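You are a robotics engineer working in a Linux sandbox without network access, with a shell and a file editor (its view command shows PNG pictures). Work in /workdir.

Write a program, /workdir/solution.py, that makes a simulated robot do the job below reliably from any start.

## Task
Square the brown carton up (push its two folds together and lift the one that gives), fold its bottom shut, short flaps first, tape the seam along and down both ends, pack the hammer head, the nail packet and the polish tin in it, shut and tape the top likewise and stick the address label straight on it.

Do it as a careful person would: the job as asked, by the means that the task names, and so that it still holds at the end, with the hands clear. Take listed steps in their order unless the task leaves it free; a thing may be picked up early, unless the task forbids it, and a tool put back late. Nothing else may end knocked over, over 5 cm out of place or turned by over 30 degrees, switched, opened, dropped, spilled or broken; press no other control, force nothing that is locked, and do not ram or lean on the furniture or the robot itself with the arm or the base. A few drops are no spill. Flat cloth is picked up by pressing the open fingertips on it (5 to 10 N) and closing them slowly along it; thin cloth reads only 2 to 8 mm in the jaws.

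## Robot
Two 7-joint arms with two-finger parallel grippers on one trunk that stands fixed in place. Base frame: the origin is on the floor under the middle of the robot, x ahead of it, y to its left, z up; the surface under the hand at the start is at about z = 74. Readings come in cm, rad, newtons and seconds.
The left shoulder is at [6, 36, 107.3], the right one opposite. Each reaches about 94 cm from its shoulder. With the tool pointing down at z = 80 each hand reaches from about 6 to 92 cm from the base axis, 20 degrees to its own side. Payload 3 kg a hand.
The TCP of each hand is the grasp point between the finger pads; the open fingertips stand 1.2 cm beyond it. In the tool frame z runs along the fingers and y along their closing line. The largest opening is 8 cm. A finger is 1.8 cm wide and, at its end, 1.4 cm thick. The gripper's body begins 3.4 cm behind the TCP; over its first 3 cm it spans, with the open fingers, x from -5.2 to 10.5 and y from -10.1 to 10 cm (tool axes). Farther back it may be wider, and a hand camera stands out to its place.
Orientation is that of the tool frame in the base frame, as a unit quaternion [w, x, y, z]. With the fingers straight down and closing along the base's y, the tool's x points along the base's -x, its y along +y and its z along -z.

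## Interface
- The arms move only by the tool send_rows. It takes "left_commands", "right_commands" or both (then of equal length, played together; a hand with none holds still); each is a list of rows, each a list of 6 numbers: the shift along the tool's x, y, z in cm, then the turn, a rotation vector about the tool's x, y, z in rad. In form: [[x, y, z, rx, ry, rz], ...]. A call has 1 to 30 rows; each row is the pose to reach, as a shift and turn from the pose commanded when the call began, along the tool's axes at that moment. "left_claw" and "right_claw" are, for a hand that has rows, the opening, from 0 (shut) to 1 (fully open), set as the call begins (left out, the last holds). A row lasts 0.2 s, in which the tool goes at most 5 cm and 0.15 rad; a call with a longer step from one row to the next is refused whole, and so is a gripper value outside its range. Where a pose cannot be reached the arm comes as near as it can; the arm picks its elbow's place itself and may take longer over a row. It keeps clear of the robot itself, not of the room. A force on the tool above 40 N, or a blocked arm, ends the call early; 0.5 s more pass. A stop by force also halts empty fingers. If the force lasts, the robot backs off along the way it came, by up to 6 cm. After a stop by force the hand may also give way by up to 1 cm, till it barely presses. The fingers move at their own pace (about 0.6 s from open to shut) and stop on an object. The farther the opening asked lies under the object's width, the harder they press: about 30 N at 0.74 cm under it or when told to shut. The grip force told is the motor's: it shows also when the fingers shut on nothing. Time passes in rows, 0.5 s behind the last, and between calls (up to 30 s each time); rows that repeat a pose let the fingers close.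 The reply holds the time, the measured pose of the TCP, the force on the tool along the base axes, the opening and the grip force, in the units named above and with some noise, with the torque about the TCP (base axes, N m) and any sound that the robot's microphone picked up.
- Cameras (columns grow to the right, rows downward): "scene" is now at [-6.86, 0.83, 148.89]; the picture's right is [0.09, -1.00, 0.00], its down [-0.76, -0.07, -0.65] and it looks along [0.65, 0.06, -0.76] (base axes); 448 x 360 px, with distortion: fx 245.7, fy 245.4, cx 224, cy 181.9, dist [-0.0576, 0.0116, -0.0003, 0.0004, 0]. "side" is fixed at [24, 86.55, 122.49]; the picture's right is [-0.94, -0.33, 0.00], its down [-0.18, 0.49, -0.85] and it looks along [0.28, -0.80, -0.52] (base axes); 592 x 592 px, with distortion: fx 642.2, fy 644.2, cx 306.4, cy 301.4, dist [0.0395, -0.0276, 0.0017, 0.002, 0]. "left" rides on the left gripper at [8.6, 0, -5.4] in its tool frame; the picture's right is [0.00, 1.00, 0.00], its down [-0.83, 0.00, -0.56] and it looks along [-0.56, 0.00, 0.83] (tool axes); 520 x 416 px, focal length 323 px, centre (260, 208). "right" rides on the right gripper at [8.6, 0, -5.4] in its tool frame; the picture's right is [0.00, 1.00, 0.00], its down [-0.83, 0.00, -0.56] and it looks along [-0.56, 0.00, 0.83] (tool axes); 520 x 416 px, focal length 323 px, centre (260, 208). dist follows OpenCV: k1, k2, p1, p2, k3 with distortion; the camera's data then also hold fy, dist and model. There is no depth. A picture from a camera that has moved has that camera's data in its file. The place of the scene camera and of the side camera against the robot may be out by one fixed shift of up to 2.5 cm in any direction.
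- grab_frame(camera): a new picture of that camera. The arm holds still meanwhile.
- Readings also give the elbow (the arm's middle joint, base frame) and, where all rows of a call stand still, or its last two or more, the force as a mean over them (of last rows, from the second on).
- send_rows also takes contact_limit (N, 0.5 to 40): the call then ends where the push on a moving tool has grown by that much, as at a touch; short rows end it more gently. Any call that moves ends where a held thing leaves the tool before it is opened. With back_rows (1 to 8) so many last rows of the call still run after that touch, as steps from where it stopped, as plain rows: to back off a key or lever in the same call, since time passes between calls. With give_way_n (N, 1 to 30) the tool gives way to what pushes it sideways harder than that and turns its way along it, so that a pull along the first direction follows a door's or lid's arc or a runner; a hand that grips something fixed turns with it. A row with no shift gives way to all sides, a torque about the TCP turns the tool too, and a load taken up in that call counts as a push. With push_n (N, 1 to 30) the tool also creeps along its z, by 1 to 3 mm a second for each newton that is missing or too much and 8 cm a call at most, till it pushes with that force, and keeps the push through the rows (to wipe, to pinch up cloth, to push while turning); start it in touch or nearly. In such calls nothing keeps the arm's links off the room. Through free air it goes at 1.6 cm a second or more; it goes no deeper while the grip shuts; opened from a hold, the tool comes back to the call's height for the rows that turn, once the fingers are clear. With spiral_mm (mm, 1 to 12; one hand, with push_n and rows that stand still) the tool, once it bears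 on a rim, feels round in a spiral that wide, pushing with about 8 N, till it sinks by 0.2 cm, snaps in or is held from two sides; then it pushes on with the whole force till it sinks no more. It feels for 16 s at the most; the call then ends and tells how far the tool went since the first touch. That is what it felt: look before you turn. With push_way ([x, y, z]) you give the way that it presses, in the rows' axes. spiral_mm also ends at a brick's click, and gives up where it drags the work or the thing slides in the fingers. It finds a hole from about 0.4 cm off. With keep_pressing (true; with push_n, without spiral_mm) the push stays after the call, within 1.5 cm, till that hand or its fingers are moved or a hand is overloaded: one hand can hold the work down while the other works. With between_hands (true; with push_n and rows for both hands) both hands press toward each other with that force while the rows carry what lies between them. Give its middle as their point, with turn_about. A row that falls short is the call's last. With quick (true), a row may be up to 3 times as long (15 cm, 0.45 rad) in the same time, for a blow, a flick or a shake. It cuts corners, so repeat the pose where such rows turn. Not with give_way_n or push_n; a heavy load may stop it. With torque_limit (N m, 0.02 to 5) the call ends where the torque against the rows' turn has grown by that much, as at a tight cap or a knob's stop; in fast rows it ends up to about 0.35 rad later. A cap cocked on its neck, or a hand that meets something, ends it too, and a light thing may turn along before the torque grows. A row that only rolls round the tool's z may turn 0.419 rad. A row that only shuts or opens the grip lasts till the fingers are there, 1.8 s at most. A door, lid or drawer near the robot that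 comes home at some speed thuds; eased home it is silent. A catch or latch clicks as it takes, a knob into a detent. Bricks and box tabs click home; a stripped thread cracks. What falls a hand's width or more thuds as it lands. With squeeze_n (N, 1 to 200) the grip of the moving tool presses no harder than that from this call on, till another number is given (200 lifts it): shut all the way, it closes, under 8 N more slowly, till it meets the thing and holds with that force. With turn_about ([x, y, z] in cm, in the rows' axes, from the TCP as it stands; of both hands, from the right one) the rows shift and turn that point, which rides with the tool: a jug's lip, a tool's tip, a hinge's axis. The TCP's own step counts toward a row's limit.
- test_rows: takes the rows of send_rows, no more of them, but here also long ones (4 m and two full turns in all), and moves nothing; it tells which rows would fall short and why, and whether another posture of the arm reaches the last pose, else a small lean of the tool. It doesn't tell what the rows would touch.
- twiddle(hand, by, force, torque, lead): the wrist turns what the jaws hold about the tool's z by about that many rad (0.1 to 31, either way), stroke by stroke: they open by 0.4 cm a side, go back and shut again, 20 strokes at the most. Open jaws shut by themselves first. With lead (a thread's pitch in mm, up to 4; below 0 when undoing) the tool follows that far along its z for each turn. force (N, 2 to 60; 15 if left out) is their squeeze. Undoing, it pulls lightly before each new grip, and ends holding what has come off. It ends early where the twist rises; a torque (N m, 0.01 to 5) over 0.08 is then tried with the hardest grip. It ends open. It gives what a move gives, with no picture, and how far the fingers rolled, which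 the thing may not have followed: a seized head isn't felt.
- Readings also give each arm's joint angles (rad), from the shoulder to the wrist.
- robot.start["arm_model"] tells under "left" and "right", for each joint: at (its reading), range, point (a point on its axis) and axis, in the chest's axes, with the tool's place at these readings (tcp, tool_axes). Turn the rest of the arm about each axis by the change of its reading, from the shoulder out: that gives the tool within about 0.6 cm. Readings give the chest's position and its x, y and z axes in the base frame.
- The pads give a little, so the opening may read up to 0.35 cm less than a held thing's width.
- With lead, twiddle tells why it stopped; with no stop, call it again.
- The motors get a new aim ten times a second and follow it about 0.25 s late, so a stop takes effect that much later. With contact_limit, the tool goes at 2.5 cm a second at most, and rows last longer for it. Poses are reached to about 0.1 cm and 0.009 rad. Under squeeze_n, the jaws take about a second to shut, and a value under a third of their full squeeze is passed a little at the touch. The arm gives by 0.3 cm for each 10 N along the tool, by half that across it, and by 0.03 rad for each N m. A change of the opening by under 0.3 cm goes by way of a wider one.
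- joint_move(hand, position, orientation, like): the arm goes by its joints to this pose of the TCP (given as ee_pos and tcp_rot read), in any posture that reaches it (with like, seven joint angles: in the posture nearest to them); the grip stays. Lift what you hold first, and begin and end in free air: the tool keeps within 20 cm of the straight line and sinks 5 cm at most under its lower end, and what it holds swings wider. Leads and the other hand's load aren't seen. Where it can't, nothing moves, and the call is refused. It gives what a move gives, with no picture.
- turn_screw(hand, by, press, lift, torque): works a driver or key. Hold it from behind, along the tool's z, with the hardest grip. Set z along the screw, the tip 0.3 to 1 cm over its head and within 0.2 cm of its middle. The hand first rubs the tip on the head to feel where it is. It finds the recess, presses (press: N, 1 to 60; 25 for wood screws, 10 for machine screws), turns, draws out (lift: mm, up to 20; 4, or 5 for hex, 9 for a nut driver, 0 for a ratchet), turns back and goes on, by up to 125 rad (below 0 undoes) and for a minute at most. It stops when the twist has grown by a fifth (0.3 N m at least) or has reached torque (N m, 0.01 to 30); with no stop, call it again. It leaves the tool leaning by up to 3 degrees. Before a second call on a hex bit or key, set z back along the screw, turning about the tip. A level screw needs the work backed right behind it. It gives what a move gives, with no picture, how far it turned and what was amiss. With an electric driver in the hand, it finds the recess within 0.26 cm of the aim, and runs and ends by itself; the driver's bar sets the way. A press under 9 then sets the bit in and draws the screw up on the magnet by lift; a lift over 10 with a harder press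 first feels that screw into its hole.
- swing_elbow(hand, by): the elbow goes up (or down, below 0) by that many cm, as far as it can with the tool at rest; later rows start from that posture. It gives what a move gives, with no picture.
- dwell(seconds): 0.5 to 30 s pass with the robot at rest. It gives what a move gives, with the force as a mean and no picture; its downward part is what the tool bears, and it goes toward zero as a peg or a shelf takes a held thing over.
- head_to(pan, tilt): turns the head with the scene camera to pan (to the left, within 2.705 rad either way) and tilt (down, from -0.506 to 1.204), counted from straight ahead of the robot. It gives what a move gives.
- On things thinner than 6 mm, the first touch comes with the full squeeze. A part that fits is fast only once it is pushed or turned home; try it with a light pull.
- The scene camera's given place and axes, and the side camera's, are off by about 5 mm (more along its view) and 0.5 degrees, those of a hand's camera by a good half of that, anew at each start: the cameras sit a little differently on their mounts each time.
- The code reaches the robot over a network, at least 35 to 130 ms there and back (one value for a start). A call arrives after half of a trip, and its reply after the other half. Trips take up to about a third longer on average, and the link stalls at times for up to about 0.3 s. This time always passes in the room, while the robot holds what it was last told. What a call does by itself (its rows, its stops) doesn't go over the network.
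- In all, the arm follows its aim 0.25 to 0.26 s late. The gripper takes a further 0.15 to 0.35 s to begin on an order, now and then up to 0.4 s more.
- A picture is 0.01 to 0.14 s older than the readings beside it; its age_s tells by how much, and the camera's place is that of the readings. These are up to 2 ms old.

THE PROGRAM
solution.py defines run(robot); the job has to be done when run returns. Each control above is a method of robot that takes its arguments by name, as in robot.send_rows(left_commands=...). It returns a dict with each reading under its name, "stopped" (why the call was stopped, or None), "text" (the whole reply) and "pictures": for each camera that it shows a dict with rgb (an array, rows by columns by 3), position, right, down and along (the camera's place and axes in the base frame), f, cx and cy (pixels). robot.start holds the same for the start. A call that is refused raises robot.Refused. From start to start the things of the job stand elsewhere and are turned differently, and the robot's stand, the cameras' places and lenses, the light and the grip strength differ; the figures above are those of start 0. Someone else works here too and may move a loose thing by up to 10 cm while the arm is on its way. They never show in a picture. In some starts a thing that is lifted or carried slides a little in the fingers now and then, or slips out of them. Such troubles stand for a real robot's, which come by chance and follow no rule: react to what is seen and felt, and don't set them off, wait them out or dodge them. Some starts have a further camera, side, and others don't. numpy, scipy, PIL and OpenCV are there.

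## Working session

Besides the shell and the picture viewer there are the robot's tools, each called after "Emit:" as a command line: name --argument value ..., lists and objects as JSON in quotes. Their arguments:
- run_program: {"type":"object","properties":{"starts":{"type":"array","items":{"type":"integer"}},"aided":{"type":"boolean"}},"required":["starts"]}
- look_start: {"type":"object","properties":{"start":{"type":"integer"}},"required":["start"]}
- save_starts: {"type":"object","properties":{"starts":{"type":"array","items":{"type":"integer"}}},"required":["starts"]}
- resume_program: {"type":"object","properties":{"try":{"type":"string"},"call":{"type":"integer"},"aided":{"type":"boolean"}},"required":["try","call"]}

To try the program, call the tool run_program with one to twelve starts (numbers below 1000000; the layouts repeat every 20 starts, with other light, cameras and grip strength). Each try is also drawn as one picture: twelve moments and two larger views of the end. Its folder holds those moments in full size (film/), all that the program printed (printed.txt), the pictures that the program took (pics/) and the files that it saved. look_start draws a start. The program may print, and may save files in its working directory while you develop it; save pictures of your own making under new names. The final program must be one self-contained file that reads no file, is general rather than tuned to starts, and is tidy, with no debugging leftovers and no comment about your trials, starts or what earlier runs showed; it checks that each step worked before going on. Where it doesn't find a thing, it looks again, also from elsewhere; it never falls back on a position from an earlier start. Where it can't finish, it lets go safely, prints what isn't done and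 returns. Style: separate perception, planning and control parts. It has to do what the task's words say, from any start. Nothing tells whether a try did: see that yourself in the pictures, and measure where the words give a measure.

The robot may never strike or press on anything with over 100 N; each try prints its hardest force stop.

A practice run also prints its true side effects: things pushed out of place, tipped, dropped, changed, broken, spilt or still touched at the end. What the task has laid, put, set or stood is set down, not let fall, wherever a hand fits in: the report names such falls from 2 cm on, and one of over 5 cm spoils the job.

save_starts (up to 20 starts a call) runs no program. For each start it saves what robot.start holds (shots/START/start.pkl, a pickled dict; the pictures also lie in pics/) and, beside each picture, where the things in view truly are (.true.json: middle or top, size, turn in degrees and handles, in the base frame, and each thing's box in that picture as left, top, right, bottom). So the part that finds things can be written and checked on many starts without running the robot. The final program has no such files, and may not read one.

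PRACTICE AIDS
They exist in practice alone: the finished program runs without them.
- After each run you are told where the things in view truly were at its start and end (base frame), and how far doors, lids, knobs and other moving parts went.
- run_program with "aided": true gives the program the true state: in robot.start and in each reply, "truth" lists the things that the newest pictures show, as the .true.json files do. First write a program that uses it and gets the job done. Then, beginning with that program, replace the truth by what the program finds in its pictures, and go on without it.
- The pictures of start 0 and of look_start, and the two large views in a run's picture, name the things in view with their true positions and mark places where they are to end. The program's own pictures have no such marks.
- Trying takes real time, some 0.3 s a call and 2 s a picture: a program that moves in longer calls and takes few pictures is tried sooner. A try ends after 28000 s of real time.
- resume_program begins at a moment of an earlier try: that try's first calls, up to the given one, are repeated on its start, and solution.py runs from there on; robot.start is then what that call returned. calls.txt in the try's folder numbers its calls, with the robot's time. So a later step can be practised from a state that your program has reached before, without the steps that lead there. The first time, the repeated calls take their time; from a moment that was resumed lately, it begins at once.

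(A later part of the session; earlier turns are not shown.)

```bash
cd /workdir; cat src/e_control.py; cat src/dev.py; cat build.py
```

```text
# ======================================================================================================
# Control
# ======================================================================================================

class Trouble(Exception):
    """A step did not go as planned."""


class Hands:
    """Moves the two hands along lists of poses and keeps track of what they were last told."""

    ROWS_PER_CALL = 30
    STIFFNESS = 33.0        # N for each cm that a hand gives
    TWIST = 0.03            # rad that it gives for each N m

    def __init__(self, robot):
        self.robot = robot
        self.reading = robot.start
        self.aim = {hand: self.pose(hand) for hand in SIDE}

    def pose(self, hand):
        w, x, y, z = self.reading[hand + '_tcp_rot']
        return vec(*self.reading[hand + '_ee_pos']), Rotation.from_quat([x, y, z, w]).as_matrix()

    def force(self, hand):
        return vec(*self.reading[hand + '_ft_force'])

    def load(self, *hands):
        return max(np.linalg.norm(self.force(hand)) for hand in hands)

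    def width(self, hand):
        return self.reading[hand + '_grip_width']

    def heard(self, sound):
        return any(sound in line for line in self.reading['text'].splitlines() if line.startswith('heard'))

    def view(self, hand):
        return View.of(hand, self.robot.grab_frame(camera=hand)['pictures'][hand])

    def wait(self, seconds):
        self._order('dwell', seconds=seconds)

    def unloaded_pose(self, hand):
        """The measured pose less what the hand gives under its load."""
        position, axes = self.pose(hand)
        if self.load(hand) < 2.5:
            return position, axes
        twist = Rotation.from_rotvec(-self.TWIST * vec(*self.reading[hand + '_ft_torque'])).as_matrix()
        return position - self.force(hand) / self.STIFFNESS, twist @ axes

    def move(self, frame=BASE, step=4.5, swing=0.14, hold=1, opening=None, limits=None, **ways):
        """Move hands together through their poses (left=[...], right=[...]), given in a frame.

        step (cm) and swing (rad) bound a row, hold rows end the move, opening (cm) is set as it begins and limits go
        to send_rows. Returns whether a contact limit ended the move; any other stop raises Trouble.
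        """
        limits, corrected = limits or {}, False
        ways = {hand: [frame.pose(pose) for pose in way] for hand, way in ways.items()}
        claws = {} if opening is None else {hand + '_claw': float(np.clip(opening / FULL_OPENING, 0, 1)) for hand in ways}
        while True:
            paths = self._paths(ways, step, swing, hold)
            part = {hand: path[:self.ROWS_PER_CALL] for hand, path in paths.items()}
            self._order('send_rows', **{hand + '_commands': self._rows(hand, poses) for hand, poses in part.items()}, **claws, **limits)
            stopped = self.reading['stopped']
            strayed = [hand for hand, poses in part.items() if not self._arrive(hand, poses[-1], limits.get('push_way'))]
            if stopped and 'contact_limit' in limits and 'as much as was asked' in self.reading['text']:
                return True
            if stopped or strayed and (limits or corrected):
                raise Trouble(f'a move was stopped ({stopped})' if stopped else f'the {strayed[0]} hand fell short')
            if not strayed and len(paths[next(iter(paths))]) <= self.ROWS_PER_CALL:
                return False
            ways, corrected = {hand: path[self.ROWS_PER_CALL:] or path[-1:] for hand, path in paths.items()}, bool(strayed)

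    def go(self, hand, *poses, **options):
        return self.move(**options, **{hand: poses})

    def shift(self, hand, *offsets, frame=BASE, **options):
        """Move one hand by offsets from its aim, along a frame's axes."""
        return self.go(hand, *[shifted(self.aim[hand], frame.axes @ offset) for offset in offsets], **options)

    def travel(self, height, frame=BASE, opening=None, hold=1, **goals):
        """Bring hands to their goals by way of a height (base frame)."""
        self.move(opening=opening, hold=hold, **{hand: travel_way(hand, self.aim[hand], frame.pose(goal), height) for hand, goal in goals.items()})

    def grip(self, hand, opening, rows=5):
        self.go(hand, opening=opening, hold=rows)

    def touch(self, hand, pose, force, frame=BASE, step=0.4):
        """Move toward a pose until the hand meets something; returns whether it did."""
        return self.go(hand, pose, frame=frame, step=step, limits={'contact_limit': force})

    def push(self, force, way=-EZ, frame=BASE, keep=False, hold=5, step=0.6, swing=0.05, **ways):
        """Go through poses, or stand, while pressing with a force; way is along the frame's axes."""
        limits = {'push_n': force, 'push_way': (self.aim[next(iter(ways))][1].T @ frame.axes @ way).tolist()}
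        self.move(frame, step, swing, hold, limits={**limits, 'keep_pressing': True} if keep else limits, **ways)

    def unwind(self, hand):
        """Bring an arm that stands in free air back to an easy posture if it has wound itself up."""
        joints = vec(*self.reading[hand + '_joint angles'])
        if np.abs(joints[[2, 4]]).max() > 0.5:
            position, axes = self.aim[hand]
            x, y, z, w = Rotation.from_matrix(axes).as_quat().tolist()
            with contextlib.suppress(Trouble):
                self._order('joint_move', hand=hand, position=position.tolist(), orientation=[w, x, y, z], like=Arm.EASY.tolist())
            self.aim[hand] = self.pose(hand)

    def _order(self, control, **arguments):
        try:
            self.reading = getattr(self.robot, control)(**arguments)
        except self.robot.Refused as refusal:
            raise Trouble(f'a move was refused ({refusal})') from refusal

    def _paths(self, ways, step, swing, hold):
        paths = {hand: [] for hand in ways}
        last = {hand: self.aim[hand] for hand in ways}
        for k in range(max(len(way) for way in ways.values())):
            goal = {hand: way[k] if k < len(way) else last[hand] for hand, way in ways.items()}
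            count = max(steps_needed(last[hand], goal[hand], step, swing) for hand in ways)
            for hand in ways:
                paths[hand] += [between(last[hand], goal[hand], share) for share in np.linspace(0, 1, count + 1)[1:]]
            last = goal
        return {hand: path + [last[hand]] * hold for hand, path in paths.items()}

    def _rows(self, hand, poses):
        position, axes = self.aim[hand]
        return [(axes.T @ (p - position)).tolist() + rotation_between(axes, r).tolist() for p, r in poses]

    def _arrive(self, hand, goal, push_way):
        """Bring the aim up to date after a call, so that it does not drift; returns whether the hand came to its goal."""
        position, axes = self.unloaded_pose(hand)
        if push_way is not None:
            way = self.aim[hand][1] @ push_way
            goal = shifted(goal, way * (way @ (position - goal[0])))
        load = self.load(hand)
        arrived = (np.linalg.norm(position - goal[0]) < 0.9 + 0.03 * load
                   and np.linalg.norm(rotation_between(axes, goal[1])) < 0.06 + 0.003 * load)
        trust = 1.0 if self.reading['stopped'] or not arrived else 0.4 * (load < 2.5)
        self.aim[hand] = between(goal, (position, axes), trust)
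        return arrived


# ---------------- dev harness (not part of the final file) ----------------
import pickle, base64, time, traceback, zlib
np.set_printoptions(precision=1, suppress=True, linewidth=200)
RANGE = np.array([[-2.9, -1.76, -2.9, 0.07, -2.9, -0.6, -3.6], [2.9, 1.76, 2.9, 3.07, 2.9, 3.1, 2.1]])
THINGS = {t.name: t for t in (HAMMER, PACKET, TIN, GUN, FEEDER, LABEL, LEAFLET, FLAT)}
def fs(f): return 'None' if f is None else '(%.1f,%.1f,%.1f)' % (*f.origin[:2], f.yaw)
class Tap:
    def __init__(s, robot, calls=0):
        s.r = robot; s.start = dict(robot.start); s.start.setdefault('pictures', {}); s.start.setdefault('arm_model', ARM_MODEL); s.Refused = robot.Refused; s.calls = calls; s.stage = '-'; s.f = open('log.txt', 'w')
        s.truth = {}; s.shots = []; s.now = {}; s.job = None
    def log(s, *a): print(*a, file=s.f, flush=True)
    def __getattr__(s, name):
        fn = getattr(s.r, name)
        def call(**k):
            s.calls += 1
            try: rep = fn(**k)
            except Exception as e: s.log(s.calls, s.stage, name, 'REFUSED', e); raise
            if name == 'grab_frame':
                T = rep.get('truth') or []; T = T['things'] if isinstance(T, dict) else T
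                s.now = {t['name']: t for t in T}; s.truth.update(s.now)
                s.shots.append(dict(call=s.calls, stage=s.stage, truth=s.now, state=pack_state(s.job))); pickle.dump(s.shots, open('shots.pkl', 'wb'))
                s.log(s.calls, s.stage, 'picture', k['camera']); return rep
            if 'left_ee_pos' not in rep: return rep
            notes = [l[:150] for l in rep['text'].split('\n') if not l.startswith(('time_s', 'left_', 'right_', 'chest', 'head pan', 'stops so far')) and 'joints allow' not in l]
            o = ''; K = s.job.carton.frame if s.job.carton else Frame(vec(0, 0, 74))
            for h in SIDE:
                if name == 'send_rows' and h + '_commands' not in k and np.linalg.norm(rep[h + '_ft_force']) < 2.5: continue
                q = np.array(rep[h + '_joint angles']); m = np.minimum(q - RANGE[0], RANGE[1] - q)
                o += ' %s%s F%s T%.2f w%.2f%s' % (h[0].upper(), K.to_local(rep[h + '_ee_pos']), K.axes.T @ rep[h + '_ft_force'], np.linalg.norm(rep[h + '_ft_torque']), rep[h + '_grip_width'], ' LIM%s' % q if m.min() < 0.12 else '')
            s.log(s.calls, s.stage, name[:4], ''.join(x[0] for x in ('push_n', 'contact_limit') if x in k), o.replace('[ ', '[').replace('  ', ' '), rep['stopped'] or '', notes or '')
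            return rep
        return call
    def angles(s):
        return ' '.join(sorted('%s=%.0f' % (''.join(w[0] for w in n.split()[2:]), t['now']) for n, t in s.truth.items() if 'now' in t))
    def true_carton(s):
        T = s.now
        for p, q in (('brown carton', 'brown carton back wall'), ('brown carton left wall', 'brown carton right wall')):
            if p in T and q in T:
                a, b = vec(*T[p]['centre']), vec(*T[q]['centre']); return '(%.1f,%.1f,%.1f)' % (*((a + b) / 2)[:2], wrap(bearing(a - b) + (90 if p == 'brown carton' else 0) + 45, 180) - 45)
def pack_state(j):
    f = lambda F: F and (F.origin.tolist(), float(F.yaw))
    if j.cameras is None: return None
    return dict(mounts={h: m.tolist() for h, m in j.cameras.mounts.items()}, colour={h: m.tolist() for h, m in j.cameras.table_colour.items()}, table=None if j.table is None else j.table.tolist(), site=f(j.site),
                places={t.name: f(F) for t, F in j.places.items()}, carton=j.carton and (f(j.carton.frame), [float(b) for b in j.carton.bends], j.carton.stance and j.carton.stance.middle))
def unpack_state(j, S):
    f = lambda F: F and Frame(vec(*F[0]), F[1])
    j.cameras = Cameras.__new__(Cameras); j.cameras.mounts = {h: vec(*m) for h, m in S['mounts'].items()}; j.cameras.table_colour = {h: np.float32(m) for h, m in S['colour'].items()}
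    j.table = S['table'] and np.float32(S['table']); j.site = f(S['site']); j.places = {THINGS[n]: f(F) for n, F in S['places'].items()}
    c = S['carton']; j.carton = c and Carton(f(c[0]), tuple(c[1]), {None: None, BOTTOM_UP.middle: BOTTOM_UP, UPRIGHT.middle: UPRIGHT}[c[2]])
class DevHands(Hands):
    def move(s, *a, **k):
        s.ROWS_PER_CALL = FILM[1] if s.robot.stage in FILM[0] and 'limits' not in k else 30
        return super().move(*a, **k)
    def _rows(s, hand, poses):
        if s.ROWS_PER_CALL < 30 and s.robot.calls != getattr(s, 'filmed', 0): s.robot.grab_frame(camera=FILM[2]); s.filmed = s.robot.calls
        return super()._rows(hand, poses)
    def _paths(s, ways, *a):
        paths = super()._paths(ways, *a); n = len(next(iter(paths.values()))); worst = 99; room = 99
        fixed = Obstacles([p for t, F in s.job.places.items() if t in (LEAFLET, FEEDER) for p in F.place(t.bulk)])
        for k in sorted(set(range(0, n, 3)) | {n - 1}):
            P = {h: paths[h][k] if h in paths else s.aim[h] for h in SIDE}
            if np.linalg.norm(P['left'][0] - P['right'][0]) < 40:
                worst = min(worst, Obstacles([P['left'][0] + b @ P['left'][1].T for b in hand_boxes(s.width('left'))]).clearance(hand_points(P['right'], s.width('right'))))
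            for h in paths: room = min(room, fixed.clearance(hand_points(P[h], s.width(h))))
        if worst < 3 or room < 1.5: s.robot.log('      near: hands %.1f fixed %.1f' % (worst, room))
        return paths
class DevJob(Job):
    def note(s, *a): s.tap.log('   NOTE', *a); print(*a)
    def find(s, thing, views, reach=None):
        r = super().find(thing, views, reach); T = [t for n, t in s.tap.truth.items() if n.endswith(thing.name)]
        s.tap.log('   found', thing.name, fs(r), [(t['centre'][:2], t['yaw'], t.get('tilt')) for t in T] if thing is not FLAT else ''); return r
    def persist(s, name, step, recover):
        def logged(f):
            def g():
                try: return f()
                except Trouble as trouble:
                    s.tap.log('   TROUBLE', str(trouble)[:200], [f.name for f in traceback.extract_tb(trouble.__traceback__)][1:]); print('call', s.tap.calls, end=' '); s.troubles += 1
                    if s.troubles >= TRIES: print(name, str(trouble)[:200]); raise StopIteration
                    raise
            return g
        return super().persist(name, logged(step), logged(recover))
    troubles = 0
    def look_at_carton(s, *a):
        try: return super().look_at_carton(*a)
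        finally: s.tap.log('   carton', s.carton and fs(s.carton.frame), s.carton and np.round(s.carton.bends), 'true', s.tap.true_carton(), s.tap.angles())
def run(robot):
    tap = Tap(robot, RESUME['call'] if RESUME else 0); job = tap.job = DevJob(tap); job.tap = tap; states = {}; job.hands = DevHands(tap); job.hands.job = job
    if RESUME: unpack_state(job, RESUME['state'])
    steps = job.steps(); steps.insert(1, ('-', lambda: None))
    for k, (name, step) in enumerate(steps):
        if k < (RESUME['step'] if RESUME else 0) or k > LAST: continue
        tap.stage = 's%d' % k; tap.log('==', k, name, 'site', fs(job.site)); states[k] = dict(step=k, call=tap.calls, state=pack_state(job)); pickle.dump(states, open('states.pkl', 'wb'))
        try: job.persist(name, step, job.recover)
        except (StopIteration, Trouble): return
    states[k + 1] = dict(step=k + 1, call=tap.calls, state=pack_state(job)); pickle.dump(states, open('states.pkl', 'wb')); print('done', tap.calls)
"""python build.py final | dev [tries=N] [last=K] [from=RUN:STEP]"""
import sys, glob, pickle
src = ''.join(open(f).read() for f in sorted(glob.glob('/workdir/src/[a-f]_*.py')))
if sys.argv[1] == 'dev':
    o = dict(a.split('=') for a in sys.argv[2:]); R = None
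    if 'from' in o:
        run, step = o['from'].split(':'); R = pickle.load(open(glob.glob('/workdir/runs/%s*' % run)[0] + '/states.pkl', 'rb'))[int(step)]
        print('resume', glob.glob('/workdir/runs/%s*' % run)[0].split('/')[-1], 'call', R['call'])
    src += '\nARM_MODEL = %r\n' % pickle.load(open('/workdir/shots/0/start.pkl', 'rb'))['arm_model']
    src += open('/workdir/src/dev.py').read() + '\nTRIES, LAST, RESUME, FILM = %s, %s, %r, %r\n' % (o.get('tries', 1), o.get('last', 99), R, (o.get('film', '').split(','), int(o.get('rows', 8)), o.get('cam', 'scene')))
open('/workdir/solution.py', 'w').write(src); compile(src, 'solution.py', 'exec')
```

```bash
cd /workdir; sed -n 275,378p src/f_job.py; cat src/a_geometry.py src/b_models.py
```

```text
        hands.move(flat, hold=3, **opening_way(keys))
        hands.wait(25)
        hands.move(flat, hold=3, **opening_way(EASING))
        hands.move(step=0.6, **{hand: [shifted(hands.aim[hand], flat.axes @ by)] for hand, by in (('left', (0, 5, 3)), ('right', (0, -6, 0)))})
        self.look_at_carton()
        check(72 < self.carton.bends[0] < 105, 'the carton is not square')

    def turn_over(self, grip, middle, result, end, heights, opening):
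        """Squeeze the carton at the height of its middle, turn it as grip says at some heights, and set it down in an end frame."""
        hands, squeeze = self.hands, -0.5
        start, end = self.carton.frame.moved(middle * EZ), end.moved(result.stance.middle * EZ)
        hands.travel(self.height, start, opening, **grip(0, 1.8))
        hands.move(start, step=0.3, hold=3, **together(grip(0, squeeze)))
        check(6 < hands.load('left', 'right') < 25, 'the carton is not between the hands')
        self.expected, frames = result, [start.toward(end, share) for share in np.linspace(0, 1, len(heights))]
        hands.move(step=1.5, swing=0.1, hold=2, **together(*[
            held_at(Frame(vec(*frame.origin[:2], TABLE_HEIGHT + height), frame.yaw), grip(share, squeeze))
            for frame, share, height in zip(frames, np.linspace(0, 1, len(heights)), heights)]))
        hands.move(end.moved(EZ), step=1.5, **together(grip(1, squeeze)))
        hands.move(end, step=0.4, hold=2, **together(grip(1, squeeze)))
        hands.move(end, step=0.6, **together(grip(1, 1.0), held_at(Frame(5 * EZ), grip(1, 2.5))))
        self.look_at_carton()

    def stand_up(self):
        if self.carton.stance is None:
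            shares, end = np.linspace(0, 1, 10), self.site.moved(STANDING_PLACE)
            self.turn_over(standing_grip, FLANK, Carton(end.moved(turn=-90), OPEN, BOTTOM_UP), end,
                           FLANK + 1 + 4.3 * shares + 3 * sin(180 * shares), 4.4)
        check(self.carton.stance is BOTTOM_UP, 'the carton does not stand')

    def overturn(self):
        if self.carton.stance is BOTTOM_UP:
            self.turn_over(overturning_grip, BOTTOM_UP.middle, Carton(self.site, OPEN, UPRIGHT), self.site.moved(0.1 * EZ),
                           17.5 - 2.5 * np.linspace(0, 1, 21) ** 3, FULL_OPENING)
        check(self.carton.stance is UPRIGHT, 'the carton is not upright')

    # ---- folding

    def sweep(self, poses, *keys, **options):
        """Move through poses(angle, reach) for some (angle, reach) keys."""
        return self.hands.move(self.carton.frame, step=1.0, hold=2, **options, **together(*[poses(*key) for key in keys]))

    def fold_short_flaps(self):
        """Bend the short flaps far past level and hold them, so that they stay level when let go."""
        def poses(angle, reach):
            return short_flap_poses(self.carton.stance, angle, reach)

        self.hands.travel(self.height, self.carton.frame, FULL_OPENING, **poses(-15, 5.5))
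        self.sweep(poses, (0, 5), (30, 4.5), (60, 4), (90, 3.3), (110, 3.2), (128, 3.2))
        for angle in range(136, 169, 8):
            self.sweep(poses, (angle, 3.2))
            if self.hands.load('left', 'right') > 12:
                break
        self.hands.wait(15)
        self.sweep(poses, (110, 3), (70, 3), (30, 5))
        self.hands.move(**{hand: [shifted(self.hands.aim[hand], by) for by in ((0, 0, 5), (0, 10 * side, 8))] for hand, side in SIDE.items()})
        self.expected = replace(self.carton, bends=self.carton.bends[:2] + (88,))
        self.look_at_carton()
        check(self.carton.bends[2] > 65, 'the short flaps did not stay folded')

    def spin(self):
        """Turn the carton on the table by one of its long flaps."""
        work = seam_work()
        self.choose_site(work, (-5, 0, 5, 10))
        hands, start, end = self.hands, self.carton.frame, self.site
        swept = [start.toward(end, share).to_base(cloud([box((-END, END), (-FLANK, FLANK), (1,))])) for share in np.linspace(0, 1, 9)]
        if self.clear_away(ITEMS, np.vstack([*swept, end.to_base(work.low_space)]), Carton(end, SPREAD, UPRIGHT).bulk):
            self.look_at_carton()
            start = self.carton.frame
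        self.make_way('left', start.pose(flap_pinch(10)))
        hands.travel(self.height, start, 4, left=flap_pinch(10))
        check(not hands.touch('left', flap_pinch(5.1), 4, start), 'the fingers met the flap')
        hands.grip('left', 0)
        check(0.1 < hands.width('left') < 1, 'the flap is not in the fingers')
        self.expected = replace(self.carton, frame=end)
        hands.go('left', *[start.toward(end, share).pose(flap_pinch(5.1)) for share in np.linspace(0, 1, 9)], swing=0.08, hold=2)
        hands.grip('left', 3.2, 4)
        self.look_at_carton()
        check(abs(self.carton.frame.yaw - end.yaw) < 10 and self.carton.frame.gap(end) < 3, 'the carton did not turn with its flap')

    def splay(self):
        """Bend the long flaps outward until they stay level, so that a hand can reach deep into the carton."""
        self.hands.travel(self.height, self.carton.frame, 4, **splaying_poses(10, 9))
        self.sweep(splaying_poses, (10, 6), (-10, 5.5), (-30, 5), *[(angle, 4.2) for angle in range(-50, -156, -15)])
        self.hands.wait(10)
        self.sweep(splaying_poses, *[(angle, 4.5) for angle in range(-140, -49, 15)], (-40, 9))
        self.expected = replace(self.carton, bends=SPREAD)
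        self.look_at_carton()
        check(max(self.carton.bends[:2]) < -70, 'the long flaps did not stay spread')

    def fold_long_flaps(self, *which):
        """Raise the long flaps on the sides of some hands if they are spread, fold them and hold them down."""
        def raising(*key):
            return {hand: raising_poses(*key)[hand] for hand in which}

        def folding(*key):
            return {hand: long_flap_poses(self.carton.stance, *key)[hand] for hand in which}

        start = min(bend for hand, bend in zip(SIDE, self.carton.bends) if hand in which)
        if start < -50:
            self.hands.travel(self.height, self.carton.frame, 4, **raising(-102, 8))
            self.sweep(raising, *[(angle, np.interp(angle, (-75, -40), (6.4, 5.5))) for angle in np.linspace(-102, 8, 9)])
            self.hands.wait(5)
            self.sweep(raising, (-15, 5.5), (-35, 5.5), (-45, 8.5))
"""Square up, tape, fill, shut and label a carton with two arms.

Lengths are in cm, forces in N, and angles in degrees unless a name says otherwise. A pose is a pair
(position of the TCP, matrix whose columns are the tool's axes). The parts of this file are geometry,
models, perception, planning, control and the job itself.
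"""
import contextlib
import itertools
from dataclasses import dataclass, replace

import cv2
import numpy as np
from scipy import optimize
from scipy.spatial import ConvexHull
from scipy.spatial.transform import Rotation

# ======================================================================================================
# Geometry
# ======================================================================================================

EX, EY, EZ = np.eye(3)
SIDE = {'left': 1, 'right': -1}
TIP_REACH = 1.2         # the fingertips stand this far beyond the TCP
TIP_HALF = 0.9          # half a finger's width
FINGER = 1.4            # a finger's thickness
FULL_OPENING = 8.0


def vec(*values):
    return np.array(values, float)


def unit(v):
    return np.asarray(v, float) / np.linalg.norm(v, axis=-1, keepdims=True)


def sin(degrees):
    return np.sin(np.radians(degrees))


def cos(degrees):
    return np.cos(np.radians(degrees))


def bearing(v):
    return np.degrees(np.arctan2(v[1], v[0]))


def wrap(degrees, period=360.0):
    """The equivalent angle nearest to zero."""
    return (degrees + period / 2) % period - period / 2


def rot(axis, degrees):
    return Rotation.from_rotvec(np.radians(degrees) * np.asarray(axis, float)).as_matrix()


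def rotation_between(first, second):
    """Rotation vector (rad), in the first orientation's axes, that leads to the second."""
    return Rotation.from_matrix(first.T @ second).as_rotvec()


def tool_axes(z, x):
    z = unit(z)
    x = unit(x - z * (x @ z))
    return np.column_stack([x, np.cross(z, x), z])


def upright(yaw=0.0):
    """Fingers straight down; at yaw 0 they close along y and the camera is on the robot's side."""
    return rot(EZ, yaw) @ tool_axes(-EZ, -EX)


def lean(toward, degrees, camera_ahead):
    """Fingers tilted from the vertical toward a level direction, closing across that direction."""
    x = toward * cos(degrees) + EZ * sin(degrees)
    return tool_axes(toward * sin(degrees) - EZ * cos(degrees), x if camera_ahead else -x)


def tilt_and_yaw(axes):
    """The tilt (rotation vector, degrees) and the yaw for which axes = rot(tilt, 1) @ upright(yaw)."""
    across = np.cross(-EZ, axes[:, 2])
    size = np.linalg.norm(across)
    tilt = across / (size + 1e-12) * np.degrees(np.arctan2(size, -axes[2, 2]))
    return tilt, bearing(-rot(tilt, -1.0) @ axes[:, 0])


def tip_at(point, axes, edge=0.0, reach=TIP_REACH):
    """Pose that puts the fingertips' middle, or their edge at tool x = edge, at a point."""
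    return np.asarray(point, float) - axes @ vec(edge, 0, reach), axes


def shifted(pose, by):
    return pose[0] + np.asarray(by, float), pose[1]


def between(first, second, share):
    turn = Rotation.from_rotvec(share * rotation_between(first[1], second[1])).as_matrix()
    return first[0] + (second[0] - first[0]) * share, first[1] @ turn


def steps_needed(first, second, step, swing):
    """The number of steps from one pose to another, if none is longer than a step (cm) or a swing (rad)."""
    distance, turn = np.linalg.norm(second[0] - first[0]), np.linalg.norm(rotation_between(first[1], second[1]))
    return int(np.ceil(max(distance / step, turn / swing) - 1e-6))


def filled_in(way, step, swing):
    return way[:1] + [between(*pair, share) for pair in zip(way, way[1:])
                      for share in np.linspace(0, 1, 1 + steps_needed(*pair, step, swing))[1:]]


def together(*moments):
    """Each hand's list of poses, from moments that give a pose by hand."""
    return {hand: [moment[hand] for moment in moments] for hand in moments[0]}


@dataclass(frozen=True, eq=False)
class Frame:
    """A place and a turn about the vertical."""
    origin: np.ndarray
    yaw: float = 0.0

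    @property
    def axes(self):
        c, s = cos(self.yaw), sin(self.yaw)
        return np.array([[c, -s, 0], [s, c, 0], [0, 0, 1]])

    def to_base(self, points):
        return self.origin + np.asarray(points, float) @ self.axes.T

    def to_local(self, points):
        return (np.asarray(points, float) - self.origin) @ self.axes

    def pose(self, local):
        return self.to_base(local[0]), self.axes @ local[1]

    def local_pose(self, pose):
        return self.to_local(pose[0]), self.axes.T @ pose[1]

    def place(self, parts):
        return [self.to_base(part) for part in parts]

    def moved(self, by=(0, 0, 0), turn=0.0):
        return Frame(self.to_base(by), self.yaw + turn)

    def toward(self, other, share):
        return Frame(self.origin + (other.origin - self.origin) * share, self.yaw + (other.yaw - self.yaw) * share)

    def nearest_turn(self, other, period):
        """This frame, turned by whole periods to come nearest to another."""
        return Frame(self.origin, other.yaw + wrap(self.yaw - other.yaw, period))

    def gap(self, other):
        return np.linalg.norm((other.origin - self.origin)[:2])


BASE = Frame(np.zeros(3))


# ======================================================================================================
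# Models: a part is the corners of a convex solid, in a frame that stands on the table under its thing
# ======================================================================================================

TABLE_HEIGHT = 74.0
SHOULDER = {hand: vec(6, 36 * side, 107.3) for hand, side in SIDE.items()}
CAMERA_AT, CAMERA_TILT = vec(8.6, 0, -5.4), 34.2


def box(xs, ys, zs):
    return np.array(list(itertools.product(xs, ys, zs)), float)


def prism(outline, zs):
    return np.array([(x, y, z) for x, y in outline for z in zs], float)


def cylinder(x, y, radius, zs):
    return prism([(x + radius * cos(a), y + radius * sin(a)) for a in range(0, 360, 15)], zs)


def hand_boxes(opening):
    """Fingers, body, motor, camera and wrist, in the tool frame."""
    inner = opening / 2
    fingers = [box((-TIP_HALF, TIP_HALF), (side * inner, side * (inner + thickness)), zs)
               for side in (1, -1) for thickness, zs in ((FINGER, (-1, TIP_REACH)), (2.9, (-3.4, -1)))]
    return fingers + [box((-2.7, 2.7), (-10.2, 10.2), (-10, -3.4)), box((-5.2, -2.7), (-1.7, 1.7), (-7.8, -4.2)),
                      box((7.5, 11.2), (-2.2, 2.2), (-8, -4.7)), box((-4.2, 4.2), (-4.2, 4.2), (-20, -10.5))]


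def hand_parts(pose, opening):
    return [pose[0] + part @ pose[1].T for part in hand_boxes(opening)]


class Arm:
    """Foretells the joints of an arm, which follow the tool with the least turning, for many cases at once."""

    EASY = vec(0.0, -0.3, 0.0, 2.3, 0.0, 1.05, -0.7)
    LEVER = 30.0            # cm that a radian of the tool's turn counts for
    STRETCHED = 0.8         # rad of the elbow, below which the arm is too straight to be guided well
    WRIST_RADIUS = 6.0

    def __init__(self, model, chest):
        self.rest, self.range = vec(*model['at']), np.array(model['range'])
        self.range[3, 0] = self.STRETCHED
        self.points, self.axes = np.array(model['point']) + chest, unit(model['axis'])
        self.tool = vec(*model['tcp']) + chest, np.array(model['tool_axes']).T

    def rehearse(self, frames, way):
        """For a way given in each of some frames: the least room (rad) that the joints keep, and the wrist's places."""
        origins, turns = np.array([frame.origin for frame in frames]), np.array([frame.axes for frame in frames])
        heading = bearing((origins + turns @ way[0][0] - self.points[0]).T)
        yaw = tilt_and_yaw(way[0][1])[1] + np.array([frame.yaw for frame in frames])
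        joints = np.tile(self.EASY, (len(frames), 1))
        joints[:, [0, 6]] = np.radians([heading, heading - yaw]).T * self.axes[0, 2]
        joints[:, 6] = self.EASY[6] + wrap(joints[:, 6] - self.EASY[6], 2 * np.pi)
        room, wrists = np.full(len(frames), np.inf), []
        for position, axes in filled_in(way, 4.0, 0.15):
            joints, wrist, arrived = self._follow(joints, origins + turns @ position, turns @ axes, 8 if wrists else 30)
            free = np.minimum(joints - self.range[:, 0], self.range[:, 1] - joints).min(axis=1)
            room = np.minimum(room, np.where(arrived, free, -1.0))
            wrists.append(wrist)
        return room, np.array(wrists)

    def _follow(self, joints, positions, axes, steps):
        """The joints and the wrist after some steps toward poses, and whether the tool is there."""
        joints, wrist, away = joints.copy(), np.zeros((len(joints), 3)), np.ones(len(joints), bool)
        while steps and away.any():
            position, turn, jacobian, wrist[away] = self._chain(joints[away])
            twist = Rotation.from_matrix(axes[away] @ turn.transpose(0, 2, 1)).as_rotvec()
            error = np.hstack([positions[away] - position, self.LEVER * twist])
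            pull = np.linalg.solve(jacobian @ jacobian.transpose(0, 2, 1) + 2 * np.eye(6), error[:, :, None])
            change = (jacobian.transpose(0, 2, 1) @ pull)[:, :, 0]
            joints[away] += change * 0.2 / np.maximum(np.abs(change).max(axis=1, keepdims=True), 0.2)
            away[away] = np.linalg.norm(error, axis=1) > 0.25
            steps -= 1
        return joints, wrist, ~away

    def _chain(self, joints):
        """The TCP, the tool's axes, the Jacobian and the wrist."""
        turn, shift, points, axes = np.tile(np.eye(3), (len(joints), 1, 1)), 0, [], []
        for point, axis, angles in zip(self.points, self.axes, (joints - self.rest).T):
            points.append(turn @ point + shift)
            axes.append(turn @ axis)
            turn = turn @ Rotation.from_rotvec(angles[:, None] * axis).as_matrix()
            shift = points[-1] - turn @ point
        position, axes = turn @ self.tool[0] + shift, np.stack(axes, axis=2)
        levers = np.cross(axes, position[:, :, None] - np.stack(points, axis=2), axis=1)
        return position, turn @ self.tool[1], np.concatenate([levers, self.LEVER * axes], axis=1), points[5]


@dataclass(frozen=True, eq=False)
class Thing:
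    name: str
    colour: str
    parts: tuple            # the parts that show this colour
    period: int             # the turn after which it looks the same
    others: tuple = ()

    @property
    def bulk(self):
        return self.parts + self.others

    @property
    def size(self):
        return np.ptp(np.vstack(self.parts), axis=0)


HAMMER = Thing('hammer head', 'grey', (prism([(-4.75, -1.5), (1.4, -1.5), (4.75, -0.35), (4.75, 0.35), (1.4, 1.5), (-4.75, 1.5)], (0, 3)),), 360)
PACKET = Thing('nail packet', 'blue', (box((-4, 4), (-2.25, 2.25), (0, 2.8)),), 180)
TIN = Thing('polish tin', 'red', (cylinder(0, 0, 2.7, (0, 3.2)),), 1)
GUN = Thing('tape gun', 'red', (box((-15.3, -2.6), (-2.7, -0.6), (1.3, 4.5)), cylinder(3.8, 0.95, 5.35, (0.5, 5.5))), 360,
            (box((-3.5, 8.5), (-3.5, 2.5), (0, 0.5)), box((8.5, 15.4), (-6.3, -1.0), (0, 5.8))))
FLIPPED_GUN = replace(GUN, **{field: tuple(part * (1, -1, -1) + (0, -3.4, 5.8) for part in getattr(GUN, field)) for field in ('parts', 'others')})
FEEDER = Thing('label feeder', 'grey', (box((-5.3, 5.7), (-5.9, 5.9), (0, 7.4)),), 90, (box((-8.4, -5), (-4, 4), (6.8, 7.5)),))
LABEL = Thing('address label', 'white', (box((-4.55, 4.55), (-2.9, 2.9), (0, 0.01)),), 180)
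LEAFLET = Thing('leaflet', 'white', (np.array([(x, y, z) for x, z in ((0, 0.5), (16, 28.5), (20, 0)) for y in (-20.6, 20.6)]),), 360)
ITEMS = (HAMMER, PACKET, TIN)

FEEDER_TOP, LABEL_ON_FEEDER = 7.5, -3.75
GUN_GRIP, GUN_HANDLE = vec(-3.8, -1.7, 2.9), 2.2
ROLLER, ROLLER_RADIUS = vec(14.15, -5.05, 2.9), 1.2

# The carton. Flat or lying, its frame has x along the folds, the bottom toward -x and the short upper panel toward +y.
# Standing, x runs along the seam. A flap's angle is 0 in line with its wall and 90 when shut.
LENGTH, WIDTH, FLAP, CARD = 20.0, 14.0, 7.0, 0.35
END, FLANK = LENGTH / 2 + CARD, WIDTH / 2 + CARD
TUBE_HALF, FLAT_HALF = 11.6, (LENGTH + WIDTH) / 2
FLAT = Thing('brown carton', 'card', (box((-TUBE_HALF, TUBE_HALF), (-3, FLAT_HALF), (0, 0.35)),
                                      box((-TUBE_HALF, TUBE_HALF), (-FLAT_HALF, 3), (0.9, 1.25)),
                                      box((-11.2, 11.2), (-FLAT_HALF, FLAT_HALF), (0.2, 0.9))), 180)


OPEN, SPREAD, AJAR, SHUT = (0, 0, 0), (-92, -92, 0), (50, 50, 88), (90, 90, 90)
LYING_STATES = ((4,), (30,), (60,), (84,))


@dataclass(frozen=True)
class Stance:
    """Heights on the standing carton."""
    middle: float
    short_hinge: float
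    long_hinge: float
    top: float


BOTTOM_UP, UPRIGHT = (Stance(middle, middle + 4.22, middle + 4.62, middle + 4.75) for middle in (TUBE_HALF, 4.75))


def flap_axes(outward, angle):
    """Direction from a flap's hinge to its edge, and the normal of its outer face."""
    return EZ * cos(angle) - outward * sin(angle), outward * cos(angle) + EZ * sin(angle)


@dataclass(frozen=True, eq=False)
class Carton:
    """The opened carton: lying (no stance; bends = angle of its walls) or standing (bends = left, right, short flaps)."""
    frame: Frame
    bends: tuple
    stance: Stance = None

    @property
    def bulk(self):
        """Lying, the carton counts as one solid; standing, as its walls and the flaps on top of them."""
        if self.stance is None:
            run, rise = WIDTH * cos(self.bends[0]) / 2, WIDTH * sin(self.bends[0]) + 0.7
            return self.frame.place([np.vstack([box((-11.4, 11.4), (shift - 10.25, shift + 10.25), (z,)) for shift, z in ((run, 0), (-run, rise))])])
        boards = []
        for outward, apart, span, hinge, bend in (
                *[(side * EY, WIDTH, LENGTH, self.stance.long_hinge, bend) for side, bend in zip((1, -1), self.bends)],
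                *[(side * EX, LENGTH, WIDTH - CARD, self.stance.short_hinge, self.bends[2]) for side in (1, -1)]):
            for angle, reach, extra in ((0, -hinge, CARD), (bend, FLAP, 0)):
                along, normal = flap_axes(outward, angle)
                corners = box((0, reach), (0, CARD), (-span / 2 - extra, span / 2 + extra)) @ np.array([along, normal, np.cross(EZ, outward)])
                boards.append(corners + outward * apart / 2 + EZ * hinge)
        return self.frame.place(boards)
```

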